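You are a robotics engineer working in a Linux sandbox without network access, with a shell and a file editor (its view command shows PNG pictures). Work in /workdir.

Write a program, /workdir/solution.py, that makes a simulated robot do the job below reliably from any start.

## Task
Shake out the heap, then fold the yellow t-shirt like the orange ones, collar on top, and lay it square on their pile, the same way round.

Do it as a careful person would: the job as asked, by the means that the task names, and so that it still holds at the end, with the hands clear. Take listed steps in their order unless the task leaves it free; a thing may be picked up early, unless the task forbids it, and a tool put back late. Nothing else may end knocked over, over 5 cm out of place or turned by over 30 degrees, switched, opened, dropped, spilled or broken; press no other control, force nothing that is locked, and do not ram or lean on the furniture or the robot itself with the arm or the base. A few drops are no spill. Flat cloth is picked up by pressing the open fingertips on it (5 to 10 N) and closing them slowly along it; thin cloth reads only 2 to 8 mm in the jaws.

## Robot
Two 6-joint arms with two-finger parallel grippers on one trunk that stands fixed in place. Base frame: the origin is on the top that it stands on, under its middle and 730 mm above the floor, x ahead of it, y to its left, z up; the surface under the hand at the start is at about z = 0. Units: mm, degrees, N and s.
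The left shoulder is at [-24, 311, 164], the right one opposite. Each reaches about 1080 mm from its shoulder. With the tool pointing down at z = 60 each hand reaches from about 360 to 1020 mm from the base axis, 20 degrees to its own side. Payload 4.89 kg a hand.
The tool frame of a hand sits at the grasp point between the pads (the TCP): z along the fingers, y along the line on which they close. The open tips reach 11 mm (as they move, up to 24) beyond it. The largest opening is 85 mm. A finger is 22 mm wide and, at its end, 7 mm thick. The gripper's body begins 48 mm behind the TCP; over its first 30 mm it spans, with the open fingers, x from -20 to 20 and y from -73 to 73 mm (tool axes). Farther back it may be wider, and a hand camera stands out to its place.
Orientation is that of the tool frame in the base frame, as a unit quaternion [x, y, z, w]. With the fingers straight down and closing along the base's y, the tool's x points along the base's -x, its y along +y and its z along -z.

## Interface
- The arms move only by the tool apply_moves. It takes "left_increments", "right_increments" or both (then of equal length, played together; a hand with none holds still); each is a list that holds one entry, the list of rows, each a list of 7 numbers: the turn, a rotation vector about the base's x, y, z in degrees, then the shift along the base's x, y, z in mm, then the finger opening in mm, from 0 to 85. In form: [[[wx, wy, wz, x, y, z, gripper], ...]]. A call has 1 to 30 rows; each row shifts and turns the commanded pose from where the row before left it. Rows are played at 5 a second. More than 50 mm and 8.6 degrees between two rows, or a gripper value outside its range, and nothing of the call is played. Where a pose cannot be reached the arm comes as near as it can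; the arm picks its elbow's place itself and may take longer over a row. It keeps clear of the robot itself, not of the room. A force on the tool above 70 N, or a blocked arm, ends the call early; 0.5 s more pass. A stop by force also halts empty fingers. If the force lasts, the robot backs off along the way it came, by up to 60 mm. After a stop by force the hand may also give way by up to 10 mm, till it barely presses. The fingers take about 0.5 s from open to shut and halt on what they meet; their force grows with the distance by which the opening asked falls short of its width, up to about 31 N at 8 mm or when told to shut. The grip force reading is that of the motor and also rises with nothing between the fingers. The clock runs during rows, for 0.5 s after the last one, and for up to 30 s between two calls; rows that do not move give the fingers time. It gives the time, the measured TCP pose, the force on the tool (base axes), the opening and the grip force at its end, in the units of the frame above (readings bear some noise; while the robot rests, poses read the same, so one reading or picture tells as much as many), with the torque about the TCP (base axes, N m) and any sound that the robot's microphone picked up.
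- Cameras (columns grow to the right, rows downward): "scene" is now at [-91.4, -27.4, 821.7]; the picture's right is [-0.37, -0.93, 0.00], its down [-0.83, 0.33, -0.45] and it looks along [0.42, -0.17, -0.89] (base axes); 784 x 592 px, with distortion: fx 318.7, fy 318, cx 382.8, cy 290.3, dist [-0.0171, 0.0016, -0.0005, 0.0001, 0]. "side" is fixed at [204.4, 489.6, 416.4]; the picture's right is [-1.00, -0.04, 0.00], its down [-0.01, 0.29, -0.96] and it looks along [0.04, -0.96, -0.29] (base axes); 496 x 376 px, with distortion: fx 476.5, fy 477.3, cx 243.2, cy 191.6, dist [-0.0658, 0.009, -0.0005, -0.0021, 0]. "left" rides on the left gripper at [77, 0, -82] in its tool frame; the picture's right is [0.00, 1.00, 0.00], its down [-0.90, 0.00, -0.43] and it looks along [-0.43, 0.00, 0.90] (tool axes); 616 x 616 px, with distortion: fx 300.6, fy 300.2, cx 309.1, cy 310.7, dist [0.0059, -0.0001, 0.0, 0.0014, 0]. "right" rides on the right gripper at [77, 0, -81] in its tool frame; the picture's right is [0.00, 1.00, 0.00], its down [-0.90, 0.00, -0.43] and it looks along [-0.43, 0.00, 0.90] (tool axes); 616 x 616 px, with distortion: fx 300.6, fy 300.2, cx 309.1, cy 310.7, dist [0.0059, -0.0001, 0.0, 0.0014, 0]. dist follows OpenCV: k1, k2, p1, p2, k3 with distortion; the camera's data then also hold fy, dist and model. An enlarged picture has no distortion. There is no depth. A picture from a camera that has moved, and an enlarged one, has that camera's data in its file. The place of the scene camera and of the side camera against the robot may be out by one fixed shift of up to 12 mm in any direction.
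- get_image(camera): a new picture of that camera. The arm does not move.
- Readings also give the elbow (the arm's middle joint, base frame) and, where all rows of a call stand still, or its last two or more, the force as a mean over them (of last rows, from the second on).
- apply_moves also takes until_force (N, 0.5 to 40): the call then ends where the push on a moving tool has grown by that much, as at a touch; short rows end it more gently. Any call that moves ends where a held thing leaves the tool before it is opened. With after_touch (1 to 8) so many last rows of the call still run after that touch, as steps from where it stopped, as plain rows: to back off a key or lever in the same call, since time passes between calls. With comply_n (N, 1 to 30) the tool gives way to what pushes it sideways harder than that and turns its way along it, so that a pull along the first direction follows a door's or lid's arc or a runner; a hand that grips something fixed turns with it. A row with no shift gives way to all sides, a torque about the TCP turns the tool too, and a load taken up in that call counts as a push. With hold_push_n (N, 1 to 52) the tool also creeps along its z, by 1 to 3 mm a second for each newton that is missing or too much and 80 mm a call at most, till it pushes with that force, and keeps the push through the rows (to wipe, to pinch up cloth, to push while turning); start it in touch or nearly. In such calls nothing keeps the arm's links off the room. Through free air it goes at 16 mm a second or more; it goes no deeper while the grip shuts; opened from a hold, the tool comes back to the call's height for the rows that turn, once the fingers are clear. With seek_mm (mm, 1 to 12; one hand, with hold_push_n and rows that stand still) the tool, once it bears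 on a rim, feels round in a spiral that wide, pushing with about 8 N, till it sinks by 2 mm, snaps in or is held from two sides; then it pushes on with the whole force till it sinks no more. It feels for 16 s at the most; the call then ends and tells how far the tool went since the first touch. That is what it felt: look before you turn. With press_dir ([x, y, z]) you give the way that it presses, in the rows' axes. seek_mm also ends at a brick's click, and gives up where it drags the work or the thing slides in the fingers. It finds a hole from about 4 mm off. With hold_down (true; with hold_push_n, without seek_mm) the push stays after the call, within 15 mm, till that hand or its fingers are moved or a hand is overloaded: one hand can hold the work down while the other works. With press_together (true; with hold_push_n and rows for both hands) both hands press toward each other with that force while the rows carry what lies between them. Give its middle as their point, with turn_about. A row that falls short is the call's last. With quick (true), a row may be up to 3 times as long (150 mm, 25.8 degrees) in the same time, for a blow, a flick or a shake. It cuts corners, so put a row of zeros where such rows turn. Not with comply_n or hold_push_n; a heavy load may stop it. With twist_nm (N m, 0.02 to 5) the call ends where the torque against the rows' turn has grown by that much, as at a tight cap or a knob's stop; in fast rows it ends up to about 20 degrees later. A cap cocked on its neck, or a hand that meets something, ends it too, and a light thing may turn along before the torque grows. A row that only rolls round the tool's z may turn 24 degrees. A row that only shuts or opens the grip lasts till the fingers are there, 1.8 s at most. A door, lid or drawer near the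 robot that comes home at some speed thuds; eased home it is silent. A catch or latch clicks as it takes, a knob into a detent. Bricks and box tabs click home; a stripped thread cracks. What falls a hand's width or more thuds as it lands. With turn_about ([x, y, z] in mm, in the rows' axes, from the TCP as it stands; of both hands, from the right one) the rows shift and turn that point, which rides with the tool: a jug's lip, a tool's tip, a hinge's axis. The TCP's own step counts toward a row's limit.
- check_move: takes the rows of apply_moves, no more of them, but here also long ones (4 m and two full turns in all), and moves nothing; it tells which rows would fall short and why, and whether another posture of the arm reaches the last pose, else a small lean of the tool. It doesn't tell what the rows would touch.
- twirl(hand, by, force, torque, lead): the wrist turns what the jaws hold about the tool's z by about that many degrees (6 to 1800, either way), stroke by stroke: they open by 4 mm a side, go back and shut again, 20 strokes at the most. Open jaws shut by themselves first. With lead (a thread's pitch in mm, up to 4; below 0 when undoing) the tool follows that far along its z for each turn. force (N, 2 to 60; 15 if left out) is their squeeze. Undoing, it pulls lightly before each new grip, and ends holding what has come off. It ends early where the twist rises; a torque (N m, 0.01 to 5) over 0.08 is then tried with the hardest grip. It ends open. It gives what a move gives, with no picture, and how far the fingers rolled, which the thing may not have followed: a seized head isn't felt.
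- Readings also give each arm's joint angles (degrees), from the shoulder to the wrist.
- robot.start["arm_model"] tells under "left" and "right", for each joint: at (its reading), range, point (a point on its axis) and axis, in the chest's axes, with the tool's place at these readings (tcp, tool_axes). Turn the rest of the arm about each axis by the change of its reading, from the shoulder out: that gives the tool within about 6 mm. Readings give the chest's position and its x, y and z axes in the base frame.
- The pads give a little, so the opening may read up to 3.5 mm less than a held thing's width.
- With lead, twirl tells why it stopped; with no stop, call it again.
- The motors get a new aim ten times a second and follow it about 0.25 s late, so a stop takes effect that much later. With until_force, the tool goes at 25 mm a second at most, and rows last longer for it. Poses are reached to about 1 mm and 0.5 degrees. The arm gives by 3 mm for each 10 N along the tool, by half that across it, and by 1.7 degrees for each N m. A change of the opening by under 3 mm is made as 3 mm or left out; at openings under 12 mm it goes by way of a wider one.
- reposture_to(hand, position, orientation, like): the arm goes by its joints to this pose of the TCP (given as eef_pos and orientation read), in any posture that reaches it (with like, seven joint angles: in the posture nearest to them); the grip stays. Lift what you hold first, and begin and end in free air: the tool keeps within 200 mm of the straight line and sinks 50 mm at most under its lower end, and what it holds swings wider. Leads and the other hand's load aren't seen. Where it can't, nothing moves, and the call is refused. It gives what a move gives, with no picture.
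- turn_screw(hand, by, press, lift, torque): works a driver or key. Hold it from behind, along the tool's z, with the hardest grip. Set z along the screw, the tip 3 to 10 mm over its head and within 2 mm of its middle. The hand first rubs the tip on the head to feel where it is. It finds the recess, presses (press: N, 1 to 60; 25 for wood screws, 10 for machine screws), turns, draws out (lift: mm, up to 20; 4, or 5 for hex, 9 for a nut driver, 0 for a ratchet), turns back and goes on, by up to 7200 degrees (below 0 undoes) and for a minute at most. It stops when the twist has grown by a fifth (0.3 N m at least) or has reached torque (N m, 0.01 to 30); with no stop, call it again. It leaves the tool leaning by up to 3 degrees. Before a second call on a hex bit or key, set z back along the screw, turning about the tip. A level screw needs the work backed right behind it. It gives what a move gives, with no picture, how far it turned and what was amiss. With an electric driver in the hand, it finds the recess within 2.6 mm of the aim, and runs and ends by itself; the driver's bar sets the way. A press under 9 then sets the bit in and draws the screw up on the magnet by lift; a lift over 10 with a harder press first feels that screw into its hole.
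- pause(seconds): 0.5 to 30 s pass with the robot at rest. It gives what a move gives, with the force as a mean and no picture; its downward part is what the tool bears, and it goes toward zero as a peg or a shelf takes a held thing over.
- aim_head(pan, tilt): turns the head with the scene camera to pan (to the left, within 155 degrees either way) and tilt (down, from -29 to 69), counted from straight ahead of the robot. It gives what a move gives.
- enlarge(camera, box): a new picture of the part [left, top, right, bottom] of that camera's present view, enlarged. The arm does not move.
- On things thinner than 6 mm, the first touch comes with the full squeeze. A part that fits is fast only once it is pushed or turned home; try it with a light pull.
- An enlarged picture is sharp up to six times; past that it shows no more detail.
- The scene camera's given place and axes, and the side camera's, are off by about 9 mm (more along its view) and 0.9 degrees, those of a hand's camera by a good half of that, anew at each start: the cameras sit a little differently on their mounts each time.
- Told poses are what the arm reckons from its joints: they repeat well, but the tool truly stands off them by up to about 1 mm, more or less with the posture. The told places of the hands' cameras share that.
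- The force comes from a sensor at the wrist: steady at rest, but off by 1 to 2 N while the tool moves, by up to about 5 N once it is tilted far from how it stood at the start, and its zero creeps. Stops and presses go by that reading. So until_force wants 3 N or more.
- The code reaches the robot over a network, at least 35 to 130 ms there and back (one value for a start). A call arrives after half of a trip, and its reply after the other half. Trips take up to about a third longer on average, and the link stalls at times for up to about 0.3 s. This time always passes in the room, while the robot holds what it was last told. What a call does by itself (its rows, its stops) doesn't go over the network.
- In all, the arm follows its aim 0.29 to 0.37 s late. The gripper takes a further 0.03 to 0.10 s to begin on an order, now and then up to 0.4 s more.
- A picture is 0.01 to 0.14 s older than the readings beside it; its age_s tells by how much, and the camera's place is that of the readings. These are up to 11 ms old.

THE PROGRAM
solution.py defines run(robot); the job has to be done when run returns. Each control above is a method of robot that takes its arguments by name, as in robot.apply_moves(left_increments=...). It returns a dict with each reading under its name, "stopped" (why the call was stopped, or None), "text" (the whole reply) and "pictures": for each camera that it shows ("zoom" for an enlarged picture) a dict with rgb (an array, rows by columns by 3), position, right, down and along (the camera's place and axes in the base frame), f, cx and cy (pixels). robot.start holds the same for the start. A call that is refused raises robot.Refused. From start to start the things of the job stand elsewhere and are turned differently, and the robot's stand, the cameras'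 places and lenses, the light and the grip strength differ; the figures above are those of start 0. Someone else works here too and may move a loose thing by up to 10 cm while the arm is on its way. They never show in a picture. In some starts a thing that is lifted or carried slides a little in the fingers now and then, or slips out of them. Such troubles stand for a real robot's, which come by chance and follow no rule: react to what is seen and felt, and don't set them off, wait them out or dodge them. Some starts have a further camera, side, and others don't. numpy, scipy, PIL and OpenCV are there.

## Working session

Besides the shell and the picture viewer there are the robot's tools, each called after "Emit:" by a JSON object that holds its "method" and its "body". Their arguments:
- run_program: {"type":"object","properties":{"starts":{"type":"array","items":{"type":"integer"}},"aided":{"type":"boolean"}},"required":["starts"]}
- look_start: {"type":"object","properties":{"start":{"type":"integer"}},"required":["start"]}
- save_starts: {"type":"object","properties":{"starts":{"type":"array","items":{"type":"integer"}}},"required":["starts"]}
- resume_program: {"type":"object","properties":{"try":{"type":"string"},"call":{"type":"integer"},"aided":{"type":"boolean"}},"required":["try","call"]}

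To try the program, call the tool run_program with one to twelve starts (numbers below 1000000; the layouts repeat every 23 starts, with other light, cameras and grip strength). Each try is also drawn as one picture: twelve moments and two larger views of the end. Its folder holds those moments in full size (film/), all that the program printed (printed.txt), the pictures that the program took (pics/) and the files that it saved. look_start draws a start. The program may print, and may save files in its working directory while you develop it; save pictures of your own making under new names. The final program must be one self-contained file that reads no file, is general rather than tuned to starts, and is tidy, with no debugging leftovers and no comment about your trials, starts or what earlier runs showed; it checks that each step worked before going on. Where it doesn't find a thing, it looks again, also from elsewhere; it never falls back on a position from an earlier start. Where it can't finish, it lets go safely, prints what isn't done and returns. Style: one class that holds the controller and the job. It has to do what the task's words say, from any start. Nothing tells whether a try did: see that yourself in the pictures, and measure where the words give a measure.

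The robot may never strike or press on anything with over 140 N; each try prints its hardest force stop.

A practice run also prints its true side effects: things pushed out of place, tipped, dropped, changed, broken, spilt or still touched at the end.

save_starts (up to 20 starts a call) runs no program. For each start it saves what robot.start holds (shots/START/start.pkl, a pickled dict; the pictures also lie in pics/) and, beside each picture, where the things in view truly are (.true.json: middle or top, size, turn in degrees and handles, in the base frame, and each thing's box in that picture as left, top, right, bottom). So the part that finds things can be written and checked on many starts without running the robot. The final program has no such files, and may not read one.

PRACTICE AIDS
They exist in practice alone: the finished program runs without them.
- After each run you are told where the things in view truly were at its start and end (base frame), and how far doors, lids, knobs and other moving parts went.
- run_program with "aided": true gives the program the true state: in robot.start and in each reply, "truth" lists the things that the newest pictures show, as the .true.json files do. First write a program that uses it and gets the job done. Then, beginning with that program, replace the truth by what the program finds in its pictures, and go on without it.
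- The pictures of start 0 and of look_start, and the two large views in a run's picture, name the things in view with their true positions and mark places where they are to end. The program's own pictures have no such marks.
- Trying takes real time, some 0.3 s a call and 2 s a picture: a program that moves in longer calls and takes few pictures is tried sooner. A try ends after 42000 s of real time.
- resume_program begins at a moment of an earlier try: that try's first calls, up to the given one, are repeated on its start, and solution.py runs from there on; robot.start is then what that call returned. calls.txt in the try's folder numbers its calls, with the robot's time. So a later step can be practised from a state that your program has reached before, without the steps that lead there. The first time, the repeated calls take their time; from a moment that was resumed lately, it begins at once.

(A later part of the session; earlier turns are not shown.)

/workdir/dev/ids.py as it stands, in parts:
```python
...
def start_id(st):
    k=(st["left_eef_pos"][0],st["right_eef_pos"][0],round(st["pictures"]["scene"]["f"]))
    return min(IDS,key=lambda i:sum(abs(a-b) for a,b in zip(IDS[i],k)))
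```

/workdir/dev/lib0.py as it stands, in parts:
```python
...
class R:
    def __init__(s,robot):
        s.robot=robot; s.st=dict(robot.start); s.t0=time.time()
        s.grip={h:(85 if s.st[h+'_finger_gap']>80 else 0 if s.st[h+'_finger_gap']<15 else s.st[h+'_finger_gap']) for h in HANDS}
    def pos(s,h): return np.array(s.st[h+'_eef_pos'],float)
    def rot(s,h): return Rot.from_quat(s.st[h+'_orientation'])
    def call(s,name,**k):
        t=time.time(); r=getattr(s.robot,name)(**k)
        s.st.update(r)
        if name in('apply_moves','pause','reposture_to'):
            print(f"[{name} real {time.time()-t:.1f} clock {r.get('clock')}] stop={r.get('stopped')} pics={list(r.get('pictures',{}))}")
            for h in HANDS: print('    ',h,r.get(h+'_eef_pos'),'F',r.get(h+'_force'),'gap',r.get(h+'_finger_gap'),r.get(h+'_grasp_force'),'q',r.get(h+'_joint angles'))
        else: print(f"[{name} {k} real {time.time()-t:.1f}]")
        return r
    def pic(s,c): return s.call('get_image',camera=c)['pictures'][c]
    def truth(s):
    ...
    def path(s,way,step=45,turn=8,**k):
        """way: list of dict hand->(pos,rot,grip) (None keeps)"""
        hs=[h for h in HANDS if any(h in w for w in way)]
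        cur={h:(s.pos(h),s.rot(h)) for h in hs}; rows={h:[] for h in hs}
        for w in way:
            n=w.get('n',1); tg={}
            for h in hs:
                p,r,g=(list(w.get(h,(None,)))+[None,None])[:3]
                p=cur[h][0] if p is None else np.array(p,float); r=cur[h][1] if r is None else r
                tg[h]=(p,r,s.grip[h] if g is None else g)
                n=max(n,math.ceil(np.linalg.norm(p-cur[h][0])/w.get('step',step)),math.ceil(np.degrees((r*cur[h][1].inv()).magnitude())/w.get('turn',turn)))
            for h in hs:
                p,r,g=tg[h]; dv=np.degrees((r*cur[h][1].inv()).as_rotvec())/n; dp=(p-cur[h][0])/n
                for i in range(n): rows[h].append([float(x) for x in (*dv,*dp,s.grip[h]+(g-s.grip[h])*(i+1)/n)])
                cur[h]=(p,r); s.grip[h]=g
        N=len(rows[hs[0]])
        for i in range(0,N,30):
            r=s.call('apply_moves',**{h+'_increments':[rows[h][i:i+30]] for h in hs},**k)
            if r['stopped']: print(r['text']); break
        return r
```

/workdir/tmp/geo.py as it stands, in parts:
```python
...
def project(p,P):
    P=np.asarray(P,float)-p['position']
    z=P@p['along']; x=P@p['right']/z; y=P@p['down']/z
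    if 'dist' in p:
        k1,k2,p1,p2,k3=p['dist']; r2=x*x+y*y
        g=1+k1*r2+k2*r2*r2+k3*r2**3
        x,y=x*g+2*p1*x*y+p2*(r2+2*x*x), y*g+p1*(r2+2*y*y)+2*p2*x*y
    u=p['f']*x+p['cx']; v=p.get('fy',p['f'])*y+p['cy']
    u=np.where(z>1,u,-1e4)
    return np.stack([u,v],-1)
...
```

View /workdir/tmp/m1.png

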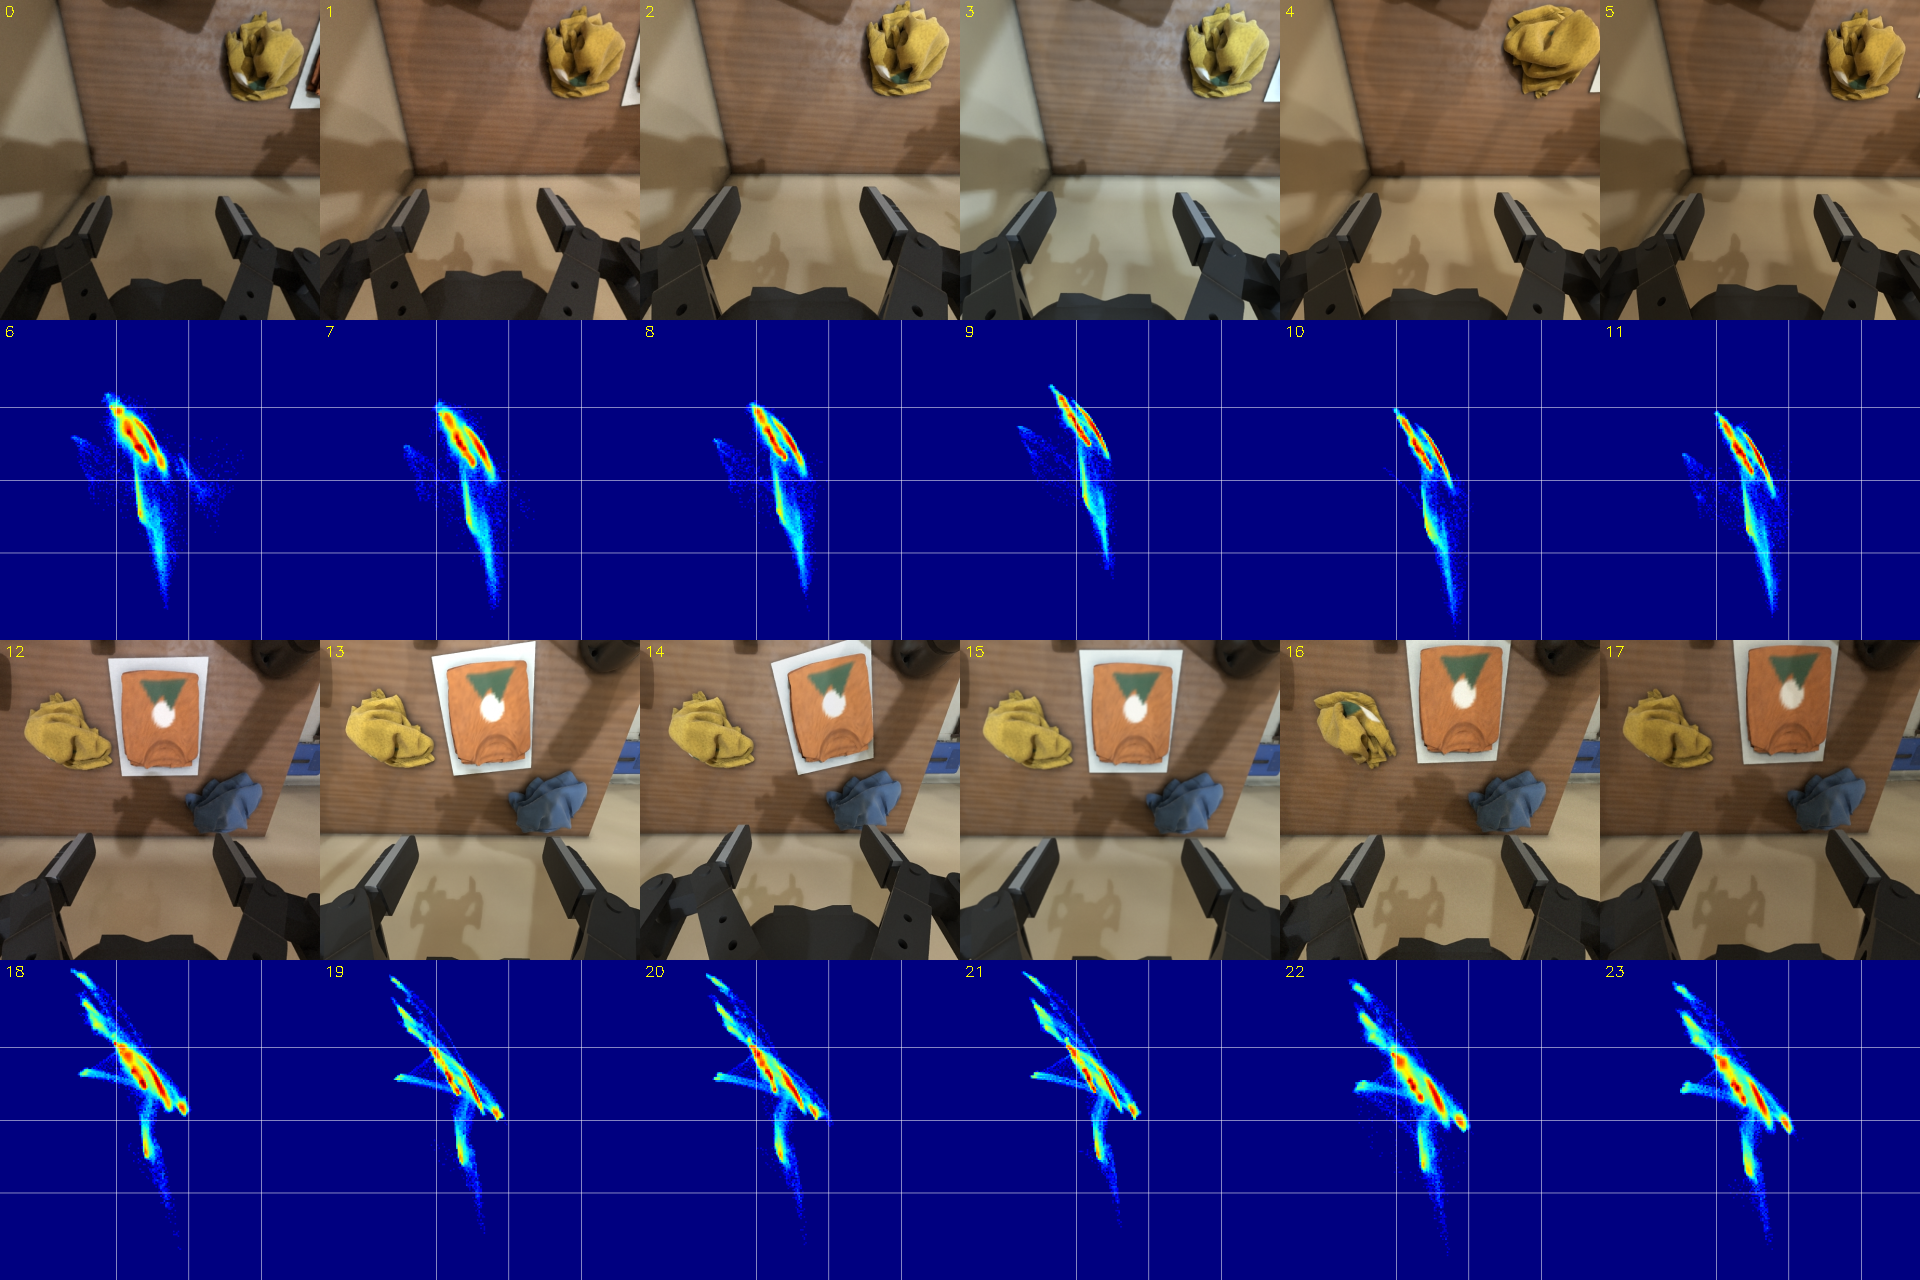

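```bash
cd /workdir; cat > dev/head.py <<'E'
"""Shake out the yellow t-shirt, fold it like the orange ones and lay it on their pile."""
import math

import cv2
import numpy as np
from scipy import ndimage
from scipy.spatial.transform import Rotation

HANDS = ("left", "right")
DOWN = np.diag([-1.0, 1.0, -1.0])   # tool axes with the fingers down, closing along y
ROW_TIME = 0.2
TIP = 24.0                          # shut fingertips beyond the TCP, mm

# Arm dimensions, mm.
UPPER_ARM, FOREARM, WRIST_SIDE, WRIST_AHEAD, WRIST_TO_TCP = 425.0, 392.0, 134.0, 100.0, 242.0

# Top view of the table: base-frame place of its first pixel, mm per pixel, size.
MAP_X, MAP_Y, MAP_STEP, MAP_SHAPE = 760.0, 620.0, 2.0, (480, 720)


class Trouble(Exception):
    """A step did not work out; the job goes on from a fresh look."""


def unit(v):
    v = np.asarray(v, float)
    return v / np.maximum(np.linalg.norm(v, axis=-1, keepdims=True), 1e-9)


def heading(v):
    return math.degrees(math.atan2(v[1], v[0]))


def direction(degrees):
    return np.array([math.cos(math.radians(degrees)), math.sin(math.radians(degrees))])


def wrap(degrees):
    return (degrees + 180.0) % 360.0 - 180.0


def stop(xy=None, z=None, yaw=None, lean=None, grip=None, speed=400.0, rows=1):
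    """A waypoint of the fingertips. What is left out stays; the planner picks a missing lean."""
    return dict(xy=xy, z=z, yaw=yaw, lean=lean, grip=grip, speed=speed, rows=rows)


E
cat > dev/ctl.py <<'E'
class ShirtFolder:
    def __init__(self, robot):
        self.robot = robot
        self.state = dict(robot.start)
        chest = np.array(self.state["chest position"], float)
        self.shoulder = {h: chest + self.state["arm_model"][h]["point"][0] for h in HANDS}
        self.grip = {h: 85.0 if self.gap(h) > 80 else self.gap(h) for h in HANDS}
        self.wall_x, self.wall_y = np.inf, -np.inf
        self.obstacles = {}             # name -> (middle, radius, height)
        steps = np.arange(-80.0, 81.0, 10.0)
        leans = np.stack(np.meshgrid(steps, steps), -1).reshape(-1, 2)
        self.leans = leans[np.linalg.norm(leans, axis=1) <= 81]
        rows, cols = np.indices(MAP_SHAPE)
        self.map_xy = self.to_table(np.stack([cols, rows], -1))

    # ---------------------------------------------------------------- readings

    def call(self, name, **arguments):
        reply = getattr(self.robot, name)(**arguments)
        self.state.update(reply)
        return reply

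    def gap(self, hand):
        return float(self.state[hand + "_finger_gap"])

    def force(self, hand):
        return np.array(self.state[hand + "_force"], float)

    def pose(self, hand):
        """Fingertip place, yaw and lean of a hand as one vector."""
        axes = Rotation.from_quat(self.state[hand + "_orientation"]).as_matrix()
        along = axes[:, 2]
        lean = unit(along[:2]) * math.degrees(math.acos(np.clip(-along[2], -1, 1)))
        flat = self.axes(np.array([0, 0, 0, 0, *lean])).T @ axes
        yaw = -math.degrees(math.atan2(flat[1, 0], flat[0, 0]))
        return np.array([*(np.array(self.state[hand + "_eef_pos"]) + TIP * along), yaw, *lean])

    # ---------------------------------------------------------------- arm model

    @staticmethod
    def axes(poses):
        """Tool axes for poses (x, y, z, yaw, lean to x, lean to y)."""
        flat = np.radians(np.reshape(poses, (-1, 6)))
        zero = np.zeros(len(flat))
        lean = Rotation.from_rotvec(np.stack([flat[:, 5], -flat[:, 4], zero], 1))
        yaw = Rotation.from_rotvec(np.stack([zero, zero, flat[:, 3]], 1))
        return ((lean * yaw).as_matrix() @ DOWN).reshape(np.shape(poses)[:-1] + (3, 3))

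    def arm(self, hand, poses):
        """Balls that cover the arm at these poses, their radii, and how far the joints are from their ends."""
        mirror = np.array([1.0, -1.0 if hand == "left" else 1.0, 1.0])
        axes = self.axes(poses) * mirror[:, None]
        x, y, z = axes[..., 0], axes[..., 1], axes[..., 2]
        base, tip = self.shoulder[hand] * mirror, poses[..., :3] * mirror
        wrist = tip - (WRIST_TO_TCP + TIP) * z
        out = wrist - base
        radius = np.hypot(out[..., 0], out[..., 1])
        pan = np.arctan2(out[..., 1], out[..., 0]) - np.arcsin(WRIST_SIDE / np.maximum(radius, WRIST_SIDE + 1))
        zero = np.zeros_like(pan)
        ahead = np.stack([np.cos(pan), np.sin(pan), zero], -1)
        side = np.stack([-np.sin(pan), np.cos(pan), zero], -1)
        link = unit(np.cross(z, side))
        knee = wrist - WRIST_AHEAD * link
        far, high = ((knee - base) * ahead).sum(-1), knee[..., 2] - base[2]
        span = np.hypot(far, high)
        cosine = (UPPER_ARM ** 2 + span ** 2 - FOREARM ** 2) / (2 * UPPER_ARM * np.maximum(span, 1))
        rise = np.arctan2(high, far) + np.arccos(np.clip(cosine, -1, 1))
        elbow = base + UPPER_ARM * (np.cos(rise)[..., None] * ahead + np.sin(rise)[..., None] * [0, 0, 1])
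        cuff = knee - 127 * side
        roll = np.degrees(np.arctan2((np.cross(link, -x) * z).sum(-1), -(link * x).sum(-1)))
        camera = self.camera_mount[hand]
        balls = [(tip - 45 * z, 24), (tip - 90 * z + 38 * y, 24), (tip - 90 * z - 38 * y, 24),
                 (tip + camera[0] * x + (camera[2] - TIP) * z, 24), (tip - 145 * z, 50),
                 (wrist + 55 * z, 44), (wrist - 20 * z, 48), (knee - 15 * link, 48), (knee - 64 * side, 44),
                 (cuff - 15 * side, 48), (0.75 * cuff + 0.25 * elbow, 42), (0.5 * cuff + 0.5 * elbow, 42),
                 (0.25 * cuff + 0.75 * elbow, 44), (elbow + 10 * side, 64), (elbow + 150 * side, 68),
                 (0.33 * base + 0.67 * elbow + 138 * side, 52), (0.67 * base + 0.33 * elbow + 138 * side, 52),
                 (base + 150 * side, 68), (base + 0 * side, 72), (base + 0 * side - [0, 0, 130], 80)]
        room = np.stack([UPPER_ARM + FOREARM + 15 - span, span - 115, radius - WRIST_SIDE - 25,
                         3 * (175 - np.abs(roll)), 300 * (0.9 - np.abs((z * side).sum(-1)))], -1)
        centres = np.stack([b[0] for b in balls], -2) * mirror
        return centres.astype(np.float32), np.array([b[1] for b in balls], np.float32), room

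    @staticmethod
    def ball_gaps(a, a_radii, b, b_radii):
        square = (a * a).sum(-1)[..., :, None] + (b * b).sum(-1)[..., None, :] - 2 * a @ np.swapaxes(b, -1, -2)
        gaps = np.sqrt(np.maximum(square, 0)) - a_radii[:, None] - b_radii
        return gaps.reshape(gaps.shape[:-2] + (-1,))

    def crowding(self, hand, poses, other=None):
        """Cost of poses by their nearness to walls, things, the robot and the joints' ends; and the least gap."""
        balls, radii, room = self.arm(hand, poses)
        moving, size = balls[..., :17, :], radii[:17]
        gaps = [room, self.wall_x - moving[..., 0] - size, moving[..., 1] - self.wall_y - size,
                moving[..., 1:, 2] - size[1:] + 10,
                self.ball_gaps(balls[..., :7, :], radii[:7], balls[..., 10:, :], radii[10:]) + 10]
        mast = np.array([0.0, 0.0]) + np.clip(moving[..., 2:3] - 100, 0, 800) * [-0.12, 0.0]
        mast[..., 0] += np.where(moving[..., 2] - size < 130, np.clip(moving[..., 0], 0, 70), 0)
        gaps.append(np.linalg.norm(moving[..., :2] - mast, axis=-1) - size - 35)
        for middle, radius, height in self.obstacles.values():
            beside = np.linalg.norm(moving[..., :2] - middle, axis=-1) - radius
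            gaps.append(np.maximum(beside, moving[..., 2] - height) - size + 15)
        if other is not None:
            other_balls, other_radii, _ = self.arm(HANDS[hand == "left"], other)
            gaps.append(self.ball_gaps(balls[..., :13, :], radii[:13], other_balls[..., :18, :], other_radii[:18]))
        gaps = np.concatenate(gaps, -1)
        return (np.maximum(35 - gaps, 0) ** 2).sum(-1), gaps.min(-1)

    # ---------------------------------------------------------------- moving

    def timetable(self, routes):
        """Rows (pose and opening) of both hands through their waypoints; free leans are NaN."""
        now = {h: np.append(self.pose(h), self.grip[h]) for h in routes}
        table = {h: [now[h].copy()] for h in routes}
        lean = {h: now[h][4:6].copy() for h in routes}
        for index in range(max(map(len, routes.values()))):
            goals, count = {}, 1
            for hand, route in routes.items():
                point = route[index] if index < len(route) else stop(lean=now[hand][4:6])
                goal = now[hand].copy()
                goal[4:6] = np.nan
                for key, part in (("xy", slice(0, 2)), ("z", 2), ("yaw", 3), ("lean", slice(4, 6)), ("grip", 6)):
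                    if point[key] is not None:
                        goal[part] = point[key]
                change = np.nan_to_num(goal - [*now[hand][:4], *lean[hand], 0])
                count = max(count, point["rows"], math.ceil(abs(change[3]) / 20 - 0.1),
                            math.ceil(np.linalg.norm(change[:3]) / (point["speed"] * ROW_TIME) - 0.1))
                goals[hand] = goal
            for hand, goal in goals.items():
                rows = now[hand] + np.outer(np.arange(1, count + 1) / count, goal - now[hand])
                if not np.abs(goal[4:6] - now[hand][4:6]).max() < 3:
                    rows[:, 4:6] = np.nan
                rows[-1] = goal
                table[hand].extend(rows)
                now[hand] = goal
        return {h: np.array(rows) for h, rows in table.items()}

    def choose_leans(self, hand, rows, other):
        """Fill the free leans of a hand's rows with the smoothest ones that keep the arm clear."""
        free = np.isnan(rows[:, 4])
        if not free.any():
            return rows
        options = np.repeat(rows[:, None, :6], len(self.leans), 1)
        options[free, :, 4:6] = self.leans
        cost = np.zeros(options.shape[:2])
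        cost[free] = self.crowding(hand, options[free], None if other is None else other[free, None, :6])[0]
        cost += 0.02 * (options[..., 4:6] ** 2).sum(-1)
        total, came_from = cost[0], []
        for i in range(1, len(rows)):
            a, b = options[i, :, 4:6], options[i - 1, :, 4:6]
            steps = total + 0.6 * ((a * a).sum(1)[:, None] + (b * b).sum(1) - 2 * a @ b.T)
            came_from.append(steps.argmin(1))
            total = cost[i] + steps.min(1)
        picks = [int(total.argmin())]
        for back in reversed(came_from):
            picks.append(int(back[picks[-1]]))
        leans = options[np.arange(len(rows)), picks[::-1], 4:6]
        rows = rows.copy()
        rows[free, 4:6] = ndimage.convolve1d(leans, [0.25, 0.5, 0.25], axis=0, mode="nearest")[free]
        return rows

    def plan(self, routes):
        table = self.timetable(routes)
        count = len(next(iter(table.values())))
        plan = {h: None if h in table else np.tile(self.pose(h), (count, 1)) for h in HANDS}
        for hand in list(table) + list(table)[:len(table) - 1]:
            plan[hand] = self.choose_leans(hand, table[hand], plan[HANDS[hand == "left"]])
        turns = np.max([np.linalg.norm(np.diff(plan[h][:, 3:6], axis=0), axis=1) for h in table], 0)
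        times = np.concatenate([[0]] + [i + np.arange(1, n + 1) / n
                                        for i, n in enumerate(np.maximum(np.ceil(turns / 23), 1))])
        plan = {h: np.stack([np.interp(times, np.arange(count), c) for c in plan[h].T], 1) for h in HANDS}
        for hand in table:
            gaps = self.crowding(hand, plan[hand][:, :6], plan[HANDS[hand == "left"]][:, :6])[1]
            self.check_gaps(hand, gaps, plan[hand])
        return {h: plan[h] for h in table}

    def check_gaps(self, hand, gaps, rows):
        if gaps.min() < min(gaps[0], 0) - 5:
            raise Trouble(f"no free way for the {hand} arm")

    def move(self, **routes):
        """Take the hands through their waypoints together."""
        increments = {}
        for hand, rows in self.plan(routes).items():
            axes = self.axes(rows[:, :6])
            tcp = rows[:, :3] - TIP * axes[:, :, 2]
            pressing = self.force(hand)[2]
            if pressing > 3:            # the commanded pose lies under the measured one
                tcp[0, 2] -= 0.3 * min(pressing, 20)
            turns = Rotation.from_matrix(axes[1:] @ np.swapaxes(axes[:-1], 1, 2)).as_rotvec(degrees=True)
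            increments[hand] = np.column_stack([turns, np.diff(tcp, axis=0), np.clip(rows[1:, 6], 0, 85)])
        self.play(increments, quick=True)

    def play(self, increments, **options):
        for first in range(0, len(next(iter(increments.values()))), 30):
            part = {h: np.round(rows[first:first + 30], 3).tolist() for h, rows in increments.items()}
            try:
                reply = self.call("apply_moves", **{h + "_increments": [r] for h, r in part.items()}, **options)
            except self.robot.Refused as refusal:
                raise Trouble(f"move refused: {refusal}")
            self.grip.update({h: rows[-1][6] for h, rows in part.items()})
            if reply["stopped"] and "until_force" not in options:
                raise Trouble(f"move stopped: {reply['stopped']}")
            if reply["stopped"]:
                return True
        return False

    # ---------------------------------------------------------------- seeing

    @staticmethod
    def to_table(pixels):
        pixels = np.asarray(pixels, float)
        return np.stack([MAP_X - MAP_STEP * pixels[..., 1], MAP_Y - MAP_STEP * pixels[..., 0]], -1)

    @staticmethod
    def to_map(points):
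        points = np.asarray(points, float)
        return np.stack([MAP_Y - points[..., 1], MAP_X - points[..., 0]], -1) / MAP_STEP

    @staticmethod
    def project(picture, points):
        rays = np.asarray(points, np.float32) - picture["position"].astype(np.float32)
        rays = rays @ np.stack([picture["right"], picture["down"], picture["along"]], 1).astype(np.float32)
        depth = np.maximum(rays[..., 2], 1)
        x, y = np.clip(rays[..., 0] / depth, -2, 2), np.clip(rays[..., 1] / depth, -2, 2)
        k1, k2, p1, p2, _ = map(float, picture.get("dist", np.zeros(5)))
        r2 = x * x + y * y
        gain = 1 + k1 * r2 + k2 * r2 * r2
        u = x * gain + 2 * p1 * x * y + p2 * (r2 + 2 * x * x)
        v = y * gain + 2 * p2 * x * y + p1 * (r2 + 2 * y * y)
        return picture["f"] * u + picture["cx"], picture.get("fy", picture["f"]) * v + picture["cy"]

    def photograph(self, hand):
        """A hand camera's picture, with the first row that the fingers may hide."""
        picture = dict(self.call("get_image", camera=hand)["pictures"][hand])
        return self.mark_fingers(hand, picture)

    def mark_fingers(self, hand, picture):
        pose = self.pose(hand)
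        reach = TIP if self.gap(hand) < 70 else 14
        edge = pose[:3] + self.axes(pose) @ [12, 0, reach - TIP]
        picture["last_row"] = float(self.project(picture, edge)[1]) - 8
        return picture

    def top_view(self, picture, height=0.0):
        """Log colours of the plane at this height, seen from above, and where they are known."""
        u, v = self.project(picture, np.dstack([self.map_xy, np.full(MAP_SHAPE, height)]))
        rows, cols = picture["rgb"].shape[:2]
        known = (u > 1) & (u < cols - 2) & (v > 1) & (v < min(rows - 2, picture.get("last_row", rows)))
        rgb = cv2.GaussianBlur(picture["rgb"].astype(np.float32), (0, 0), 0.6)
        return np.log(cv2.remap(rgb, u, v, cv2.INTER_LINEAR) + 6), known

    def on_table(self, margin=0.0):
        return (self.map_xy[..., 0] < self.wall_x - margin) & (self.map_xy[..., 1] > self.wall_y + margin)

    def colours(self, picture, height=0.0):
        """Masks of the colours in a top view, told apart against the colour of the table."""
        logs, known = self.top_view(picture, height)
        red, blue = logs[..., 0] - logs[..., 1], logs[..., 1] - logs[..., 2]
        hue, light = blue - 1.5 * red, logs[..., 1]
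        known &= self.on_table(-4)
        wood = known & (hue < 0.1) & (red > 0.1) & (red < 0.42) & (self.map_xy[..., 0] > 100)
        if wood.sum() < 500:
            raise Trouble("the table is not in view")
        red, blue, hue, light = (c - np.median(c[wood][::7]) for c in (red, blue, hue, light))
        return dict(known=known, light=light,
                    yellow=known & (hue > 0.27) & (blue > 0.1) & (red > -0.32),
                    green=known & (hue > 0.35) & (red <= -0.32) & (blue > -0.2),
                    white=known & (light > 0.35) & (red < -0.15) & (blue <= 0.1),
                    orange=known & (red > 0.08) & (blue > 0.05) & (hue < 0.1) & (light + red > 0.3),
                    blue=known & (red < -0.36) & (blue < -0.42))

    @staticmethod
    def largest(mask):
        count, labels, stats, _ = cv2.connectedComponentsWithStats(mask.astype(np.uint8), connectivity=4)
        return labels == 1 + np.argmax(stats[1:, cv2.CC_STAT_AREA]) if count > 1 else np.zeros_like(mask)

    @staticmethod
    def morph(mask, operation, size):
        disc = cv2.getStructuringElement(cv2.MORPH_ELLIPSE, (size, size))
        return cv2.morphologyEx(mask.astype(np.uint8), operation, disc) > 0

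    @staticmethod
    def filled(mask):
        outlines, _ = cv2.findContours(mask.astype(np.uint8), cv2.RETR_EXTERNAL, cv2.CHAIN_APPROX_SIMPLE)
        return cv2.drawContours(np.zeros(mask.shape, np.uint8), outlines, -1, 1, -1) > 0

    def shirt_mask(self, colours):
        yellow = self.morph(colours["yellow"], cv2.MORPH_OPEN, 3)
        body = self.largest(self.morph(yellow | colours["green"], cv2.MORPH_CLOSE, 3))
        if (body & yellow).sum() * MAP_STEP ** 2 < 3000:
            raise Trouble("the yellow shirt is not in view")
        return self.filled(body)

    def outline(self, mask):
        outlines, _ = cv2.findContours(mask.astype(np.uint8), cv2.RETR_EXTERNAL, cv2.CHAIN_APPROX_NONE)
        return self.to_table(max(outlines, key=len)[:, 0])

    def tip_of(self, mask, towards, near=None, within=80.0):
        """The cloth's outermost point in a direction, and the direction in which it sticks out."""
        edge = self.outline(mask)
        score = edge @ unit(towards)
        if near is not None:
            score -= 3 * np.maximum(np.linalg.norm(edge - near, axis=1) - within, 0)
        tip = edge[score.argmax()]
        cloth = self.map_xy[mask]
        return tip, unit(tip - cloth[np.linalg.norm(cloth - tip, axis=1) < 45].mean(0))

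    # ---------------------------------------------------------------- pinching

    def pinch_poses(self, places, height=0.0):
        """For each hand's (place, closing headings): the pose that pinches there with most room."""
        options = {}
        for hand, (xy, headings) in places.items():
            poses, costs = [], []
            for rank, closing in enumerate(headings):
                for yaw in (wrap(closing + 90), wrap(closing - 90)):
                    for tilt in range(-50, 51, 10):
                        poses.append([*xy, height, yaw, *(tilt * direction(yaw))])
                        costs.append(120 * rank + 0.4 * tilt ** 2 + 0.01 * yaw ** 2 + 0.02 * max(abs(yaw) - 110, 0) ** 3)
            poses = np.array(poses)
            costs = costs + self.crowding(hand, poses)[0]
            best = np.argsort(costs)[:14]
            options[hand] = poses[best], costs[best]
        for hand in HANDS:
            options.setdefault(hand, (self.pose(hand)[None], np.zeros(1)))
        (left, left_costs), (right, right_costs) = options["left"], options["right"]
        pairs = self.crowding("left", np.repeat(left[:, None], len(right), 1), right[None])[0]
        pairs += left_costs[:, None] + right_costs - self.crowding("left", left)[0][:, None]
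        i, j = np.unravel_index(pairs.argmin(), pairs.shape)
        return {h: pose for h, pose in (("left", left[i]), ("right", right[j])) if h in places}

    def press_and_shut(self, hands, push=7.0, wait=2, steps=3):
        rows = {}
        for hand in hands:
            rows[hand] = np.zeros((wait + steps, 7))
            rows[hand][:, 6] = self.grip[hand] * np.append(np.ones(wait), np.linspace(1, 0, steps + 1)[1:])
        self.play(rows, hold_push_n=push)

E
cat > dev/mock.py <<'E'
"""Rough local stand-in for the robot: PBD single-sheet cloth, flat-shaded pictures. Only for catching bugs."""
import numpy as np, cv2, pickle, json, time, os, math
from scipy.spatial.transform import Rotation as Rot
import sys; sys.path.insert(0,'/workdir/tmp')
from geo import project, ray
HALF=[(0,0),(165,0),(165,285),(205,262),(250,372),(165,440),(62,470),(0,462)]
POLY=np.array(HALF+[(-a,b) for a,b in HALF[::-1][1:-1]],np.float32)
class Refused(Exception): pass
class Cloth:
    def __init__(s,h=22.):
        from scipy.spatial import Delaunay
        pts=[]
        for a,b in zip(POLY,np.roll(POLY,-1,0)):
            n=max(1,round(np.linalg.norm(b-a)/h)); pts+=[a+(b-a)*i/n for i in range(n)]
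        for j,v in enumerate(np.arange(0,500,h*.866)):
            for u in np.arange(-300,300,h)+h/2*(j%2):
                if cv2.pointPolygonTest(POLY,(float(u),float(v)),True)>h*.55: pts.append((u,v))
        s.uv=np.array(pts,float); T=Delaunay(s.uv).simplices
        ar=lambda t:(s.uv[t[1]]-s.uv[t[0]])[0]*(s.uv[t[2]]-s.uv[t[0]])[1]-(s.uv[t[1]]-s.uv[t[0]])[1]*(s.uv[t[2]]-s.uv[t[0]])[0]
        s.T=np.array([t if ar(t)>0 else t[::-1] for t in T if cv2.pointPolygonTest(POLY,tuple(map(float,s.uv[t].mean(0))),True)>1])
        E={}
        for t in s.T:
            for i in range(3): E.setdefault(tuple(sorted((t[i],t[(i+1)%3]))),[]).append(t[(i+2)%3])
        s.E=np.array(list(E)); s.L=np.linalg.norm(s.uv[s.E[:,0]]-s.uv[s.E[:,1]],axis=1)
        import scipy.sparse as sp
        n=len(s.uv); m=len(s.E)
        s.D=sp.csr_matrix((np.r_[np.ones(m),-np.ones(m)],(np.r_[np.arange(m),np.arange(m)],np.r_[s.E[:,0],s.E[:,1]])),shape=(m,n))
        r=[];c=[];v=[];k=0
        for e,o in E.items():
            if len(o)==2:
                ids=[*e,*o]; w=np.linalg.svd(np.vstack([s.uv[ids].T-s.uv[ids].mean(0)[:,None],np.ones(4)]))[2][-1]
                r+=[k]*4;c+=ids;v+=list(w);k+=1
        B=sp.csr_matrix((v,(r,c)),shape=(k,n)); s.K=(B.T@B).tocsr()
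        s.dt=1/100; s.ks=60.; s.kb=0.25; s.pins={}; s.fac={}
        s.key=[int(np.argmin(np.linalg.norm(s.uv-p,axis=1))) for p in [(-165,0),(165,0),(-250,372),(250,372),(0,462)]]
        s.layer=np.zeros(n); s.t=0
    def solver(s,ids):
        import scipy.sparse as sp, scipy.sparse.linalg as sl
        k=tuple(ids)
        if k not in s.fac:
            d=np.ones(len(s.uv)); d[list(ids)]+=300
            s.fac={k:sl.splu((sp.diags(d)+s.ks*s.D.T@s.D+s.kb*s.K).tocsc())}
        return s.fac[k]
    def step(s,targets,floor,wx,wy):
        s.t+=s.dt; x0=s.x; s.v*=0.975; s.v[:,2]-=9810*s.dt
        y=x0+s.v*s.dt; ids=[i for h in s.pins for i in s.pins[h][0]]; S=s.solver(ids); x=y.copy(); f=floor(x0)+2
        ext=np.zeros_like(x) if not hasattr(s,'ext') else s.ext
        for it in range(6):
            d=s.D@x; d*=(s.L/np.maximum(np.linalg.norm(d,axis=1),1e-6))[:,None]
            rhs=y+s.ks*(s.D.T@d)+ext
            for h,(I,off) in s.pins.items(): rhs[I]+=300*(targets[h]+off)
            x=S.solve(rhs)
            ext[:,2]=np.maximum(ext[:,2]+(f-x[:,2]),0)
            t=ext[:,:2]-(x-x0)[:,:2]; n=np.linalg.norm(t,axis=1); ext[:,:2]=t*np.minimum(1,0.7*ext[:,2]/np.maximum(n,1e-9))[:,None]
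        s.ext=ext; x[:,0]=np.minimum(x[:,0],wx-2); x[:,1]=np.maximum(x[:,1],wy+2); x[:,2]=np.maximum(x[:,2],f-3)
        s.v=(x-x0)/s.dt; s.x=x; up=x[:,2]>f+12; s.layer[up]=s.t
class Mock:
    Refused=Refused
    def __init__(s,start,out=None,aided=True,seed=0,slips=()):
        s.out=out; s.aided=aided; s.n=0; s.rng=np.random.default_rng(seed+start); s.slips=list(slips)
        if out: os.makedirs(out,exist_ok=True); os.system(f'rm -f {out}/*.png')
        s.start=pickle.load(open(f'/workdir/shots/{start}/start.pkl','rb')); st=s.start
        s.L=json.load(open('/workdir/dev/layouts.json'))[str(start%23)]
        s.wx,s.wy=s.L['wall']; s.p={};s.R={};s.g={};s.mount={}; s.clock=0.
        for h in('left','right'):
            s.p[h]=np.array(st[h+'_eef_pos']); s.R[h]=Rot.from_quat(st[h+'_orientation']).as_matrix(); s.g[h]=85.
            c=st['pictures'][h]; s.mount[h]={k:s.R[h].T@(c[k]-(s.p[h] if k=='position' else 0)) for k in('position','right','down','along')}
        c=s.c=Cloth(); hc=np.array(s.L['heap']); a=s.rng.uniform(0,6.28)
        q=(c.uv-[0,235])@np.array([[np.cos(a),np.sin(a)],[-np.sin(a),np.cos(a)]])
        c.x=np.c_[q*0.38+hc,45+40*np.sin(q[:,0]/22)*np.cos(q[:,1]/25)]; c.v=np.zeros_like(c.x); s.asleep=True; s.rest=0
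        s.F={h:np.zeros(3) for h in s.p}
        if aided: s.start['truth']=s.truth()
    def floor(s,x):
        px,py,a=s.L['pile']; a=np.radians(a); d=x[:,:2]-[px,py]; u=d@[np.cos(a),np.sin(a)]; v=d@[-np.sin(a),np.cos(a)]
        return 47*np.clip(np.minimum(135-abs(u),120-abs(v))/14,0,1)
    def truth(s):
        c=s.c; k=c.x[c.key].round().tolist(); px,py,a=s.L['pile']
        return [dict(name='yellow t-shirt',centre=c.x.mean(0).round().tolist(),own_corners=k[:4],neck=k[4],lies_open=0.5),dict(name='folded orange t-shirt',centre=[px,py,37],yaw=a-90,size=[215,244,21])]
    def tip(s,h): return s.p[h]+24*s.R[h][:,2]
    def read(s,stopped=None):
        r=dict(stopped=stopped,text='',clock=round(s.clock,1),pictures={})
        for h in s.p:
            r[h+'_eef_pos']=s.p[h].round(1).tolist(); r[h+'_orientation']=Rot.from_matrix(s.R[h]).as_quat().round(3).tolist(); r[h+'_force']=s.F[h].tolist()
            r[h+'_finger_gap']=max(s.g[h],3.5) if h in s.c.pins else s.g[h]; r[h+'_grasp_force']=20. if s.g[h]<1 else 0.
        return r
    def sim(s,T,a=None):
        c=s.c; b={h:s.tip(h) for h in s.p}; a=a or b; n=round(T/c.dt); s.clock+=T
        if c.pins: s.asleep=False; s.rest=0
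        if s.asleep: return
        for i in range(n): c.step({h:a[h]+(b[h]-a[h])*(i+1)/n for h in b},s.floor,s.wx,s.wy)
        s.rest+=T
        if s.rest>1.2: s.asleep=True; c.v*=0
    def apply_moves(s,left_increments=None,right_increments=None,quick=False,until_force=None,hold_push_n=None,press_dir=None,**kw):
        rows={h:np.array(r[0],float) for h,r in(('left',left_increments),('right',right_increments)) if r is not None}
        n={len(r) for r in rows.values()}; k=3 if quick else 1
        assert len(n)==1 and 1<=max(n)<=30 and not(quick and hold_push_n)
        for r in rows.values():
            assert np.isfinite(r).all()
            if np.linalg.norm(r[:,:3],axis=1).max()>8.6*k or np.linalg.norm(r[:,3:6],axis=1).max()>50*k or r[:,6].min()<0 or r[:,6].max()>85: raise Refused('row too long')
        stopped=None; c=s.c
        for i in range(max(n)):
            a={h:s.tip(h) for h in s.p}; T=0.2
            for h,r in rows.items():
                s.p[h]=s.p[h]+r[i,3:6]; R=Rot.from_rotvec(r[i,:3],degrees=True).as_matrix(); s.R[h]=R@s.R[h]
                if h in c.pins: c.pins[h]=(c.pins[h][0],c.pins[h][1]@R.T)
                if hold_push_n: s.p[h][2]-=np.clip(s.tip(h)[2]-s.floor(s.tip(h)[None])[0]-2,0,4)
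                if until_force: T=max(T,np.linalg.norm(r[i,3:6])/25)
                if r[i,6]<1 and s.g[h]>=1:
                    t=s.tip(h); d=c.x-t; I=np.where((np.hypot(d[:,0],d[:,1])<21)&(d[:,2]>-(25 if t[2]<100 else 10))&(d[:,2]<60))[0]
                    if len(I): c.pins[h]=(I,d[I]*[1,1,0])
                if r[i,6]>8: c.pins.pop(h,None)
                if not r[i,:6].any() and r[i,6]!=s.g[h]: T=0.5
                s.g[h]=r[i,6]
            s.sim(T,a)
            if s.slips and s.clock>s.slips[0] and c.pins and c.x[:,2].max()>150:
                s.slips.pop(0); c.pins.pop(list(c.pins)[0]); stopped='the held thing left the tool'; break
            if until_force and len(c.pins)==2:
                (I,o),(J,p)=c.pins['left'],c.pins['right']
                if (np.linalg.norm(c.x[I][:,None]-c.x[J],axis=-1)-np.linalg.norm(c.uv[I][:,None]-c.uv[J],axis=-1)).max()>4: stopped='touch'; break
        s.sim(0.5); s.n+=1
        return s.read(stopped)
    def pause(s,seconds): s.sim(seconds); s.n+=1; return s.read()
    def aim_head(s,pan,tilt): s.sim(1.); s.n+=1; return s.read()
    def check_move(s,**k): return s.read()
    def render(s,cam):
        p=dict(s.start['pictures'][cam])
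        if cam in s.p:
            for k,v in s.mount[cam].items(): p[k]=s.R[cam]@v+(s.p[cam] if k=='position' else 0)
        H,W=p['rgb'].shape[:2]; im=np.zeros((H,W,3),np.uint8); im[:]=(150,130,100)
        def poly(P,col,sub=1):
            P=np.array(P,float)
            if sub>1: P=np.vstack([a+(b-a)*np.arange(sub)[:,None]/sub for a,b in zip(P,np.roll(P,-1,0))])
            q=P-p['position']; z=q@p['along']; P=P[z>0.35*np.linalg.norm(q,axis=1)]
            if len(P)>2: cv2.fillPoly(im,[(project(p,P)*8).astype(np.int32)],col,shift=3)
        for i in range(8):
            for j in range(12):
                x0,y0=s.wx-93.75*i,s.wy+100*j; poly([(x0,y0,0),(x0-94,y0,0),(x0-94,y0+100,0),(x0,y0+100,0)],(125,92,72))
        px,py,a=s.L['pile']; a=np.radians(a); M=np.array([[np.cos(a),np.sin(a)],[-np.sin(a),np.cos(a)]])
        def pp(P,z,col): poly(np.c_[np.array(P)@M+[px,py],np.full(len(P),z)],col,6)
        box=lambda a,b:[(a,b),(a,-b),(-a,-b),(-a,b)]; circ=lambda x,y,r:[(x+r*np.cos(t),y+r*np.sin(t)) for t in np.arange(0,6.28,.4)]
        pp(box(150,125),6,(215,215,215))
        for z in(10,20,30,40): pp(box(122,107),z,(205,125,78))
        pp(circ(-10,0,30),45,(240,238,235)); pp([(-20,0),(-90,55),(-90,-55)],45,(85,112,90))
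        for z,r in((0,125),(60,90),(110,40)): poly([(*q,z) for q in circ(s.wx-148,s.wy+993,r)],(70,90,130))
        c=s.c; X=c.x[c.T]; nrm=np.cross(X[:,1]-X[:,0],X[:,2]-X[:,0]); front=((p['position']-X[:,0])*nrm).sum(1)>0
        fl=s.floor(c.x); order=np.argsort(np.maximum((c.x[:,2]-fl)[c.T].mean(1),12)*1e3+c.layer[c.T].mean(1))
        U=(project(p,c.x)*8).astype(np.int32); ok=((c.x-p['position'])@p['along']>30)[c.T].all(1); m=c.uv[c.T].mean(1)
        for t in order:
            if not ok[t]: continue
            col=(190,160,72)
            if front[t]:
                if np.hypot(m[t,0],m[t,1]-338)<30: col=(240,238,235)
                elif 258<m[t,1]<328-abs(m[t,0])*1.2: col=(85,112,90)
            cv2.fillConvexPoly(im,U[c.T[t]],col,shift=3)
        for h in s.p:
            for k in np.arange(8,260,14):
                for side in(-1,1):
                    q=s.tip(h)-s.R[h][:,2]*(k+(10 if s.g[h]>70 else 0))+s.R[h][:,1]*side*((s.g[h]/2+5) if k<90 else 15); z=(q-p['position'])@p['along']
                    if z>45: cv2.circle(im,tuple(project(p,q).astype(int).tolist()),int(p['f']*(9 if k<100 else 30)/z),(35,34,33),-1)
        p['rgb']=np.clip(im+s.rng.normal(0,2,im.shape),0,255).astype(np.uint8); return p
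    def get_image(s,camera):
        p=s.render(camera); s.n+=1; s.clock+=0.1; r=s.read(); r['pictures']={camera:p}
        if s.aided: r['truth']=s.truth()
        if s.out: cv2.imwrite(f'{s.out}/{s.n:03d}_{camera}.png',p['rgb'][:,:,::-1])
        return r
    def enlarge(s,camera,box):
        r=s.get_image(camera); r['pictures']={'zoom':r['pictures'][camera]}; return r
E
python3 - <<'E'
import json,glob
L={}
for i in range(23):
    th={}
    for f in glob.glob(f'shots/{i}/pics/*.true.json'):
        for t in json.load(open(f))['things']:
            if t['name'].startswith('folded') and t['centre'][2]<30: continue
            th[t['name']]=t
    c=th['yellow t-shirt']['centre']; A=(c[0]-283)%50==0
    off=(c[0]-(283 if A else 263),c[1]-(-137 if A else -119))
    p=th.get('folded orange t-shirt')
    L[i]=dict(wall=[650+off[0],-660+off[1]],heap=c[:2],type='A' if A else 'B',pile=p and [*p['centre'][:2],p['yaw']+90])
for i,p in {6:[193,220,0],7:[207,169,3],9:[226,205,15],12:[237,152,2],15:[217,193,3]}.items(): L[i]['pile']=L[i]['pile'] or p
for i,p in {1:[65,215,-2],4:[60,200,0],11:[135,210,3],13:[160,215,3],18:[140,210,0],19:[140,210,0],21:[160,215,0]}.items(): L[i]['pile']=L[i]['pile'] or p
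json.dump(L,open('dev/layouts.json','w'))
for i in L: print(i,L[i])
E
```

```text
0 {'wall': [650.0, -660.0], 'heap': [283.0, -137.0], 'type': 'A', 'pile': [248.0, 127.0, 2.0]}
1 {'wall': [500.0, -710.0], 'heap': [113.0, -169.0], 'type': 'B', 'pile': [65, 215, -2]}
2 {'wall': [650.0, -660.0], 'heap': [263.0, -119.0], 'type': 'B', 'pile': [274.0, 109.0, 2.0]}
3 {'wall': [650.0, -660.0], 'heap': [263.0, -119.0], 'type': 'B', 'pile': [232.0, 190.0, 0.0]}
4 {'wall': [500.0, -710.0], 'heap': [113.0, -169.0], 'type': 'B', 'pile': [60, 200, 0]}
5 {'wall': [650.0, -660.0], 'heap': [283.0, -137.0], 'type': 'A', 'pile': [241.0, 142.0, 8.0]}
6 {'wall': [650.0, -660.0], 'heap': [283.0, -137.0], 'type': 'A', 'pile': [193, 220, 0]}
7 {'wall': [650.0, -660.0], 'heap': [263.0, -119.0], 'type': 'B', 'pile': [207, 169, 3]}
8 {'wall': [650.0, -660.0], 'heap': [263.0, -119.0], 'type': 'B', 'pile': [230.0, 216.0, -4.0]}
9 {'wall': [650.0, -660.0], 'heap': [283.0, -137.0], 'type': 'A', 'pile': [226, 205, 15]}
10 {'wall': [650.0, -660.0], 'heap': [283.0, -137.0], 'type': 'A', 'pile': [244.0, 128.0, 0.0]}
11 {'wall': [600.0, -710.0], 'heap': [233.0, -187.0], 'type': 'A', 'pile': [135, 210, 3]}
12 {'wall': [650.0, -660.0], 'heap': [283.0, -137.0], 'type': 'A', 'pile': [237, 152, 2]}
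13 {'wall': [600.0, -610.0], 'heap': [233.0, -87.0], 'type': 'A', 'pile': [160, 215, 3]}
14 {'wall': [650.0, -660.0], 'heap': [283.0, -137.0], 'type': 'A', 'pile': [267.0, 136.0, -1.0]}
15 {'wall': [650.0, -660.0], 'heap': [283.0, -137.0], 'type': 'A', 'pile': [217, 193, 3]}
16 {'wall': [650.0, -660.0], 'heap': [283.0, -137.0], 'type': 'A', 'pile': [225.0, 174.0, 1.0]}
17 {'wall': [650.0, -660.0], 'heap': [263.0, -119.0], 'type': 'B', 'pile': [236.0, 183.0, -6.0]}
18 {'wall': [600.0, -710.0], 'heap': [213.0, -169.0], 'type': 'B', 'pile': [140, 210, 0]}
19 {'wall': [600.0, -710.0], 'heap': [233.0, -187.0], 'type': 'A', 'pile': [140, 210, 0]}
20 {'wall': [650.0, -660.0], 'heap': [263.0, -119.0], 'type': 'B', 'pile': [218.0, 207.0, 4.0]}
21 {'wall': [600.0, -610.0], 'heap': [213.0, -69.0], 'type': 'B', 'pile': [160, 215, 0]}
22 {'wall': [650.0, -610.0], 'heap': [283.0, -87.0], 'type': 'A', 'pile': [219.0, 180.0, 9.0]}
```

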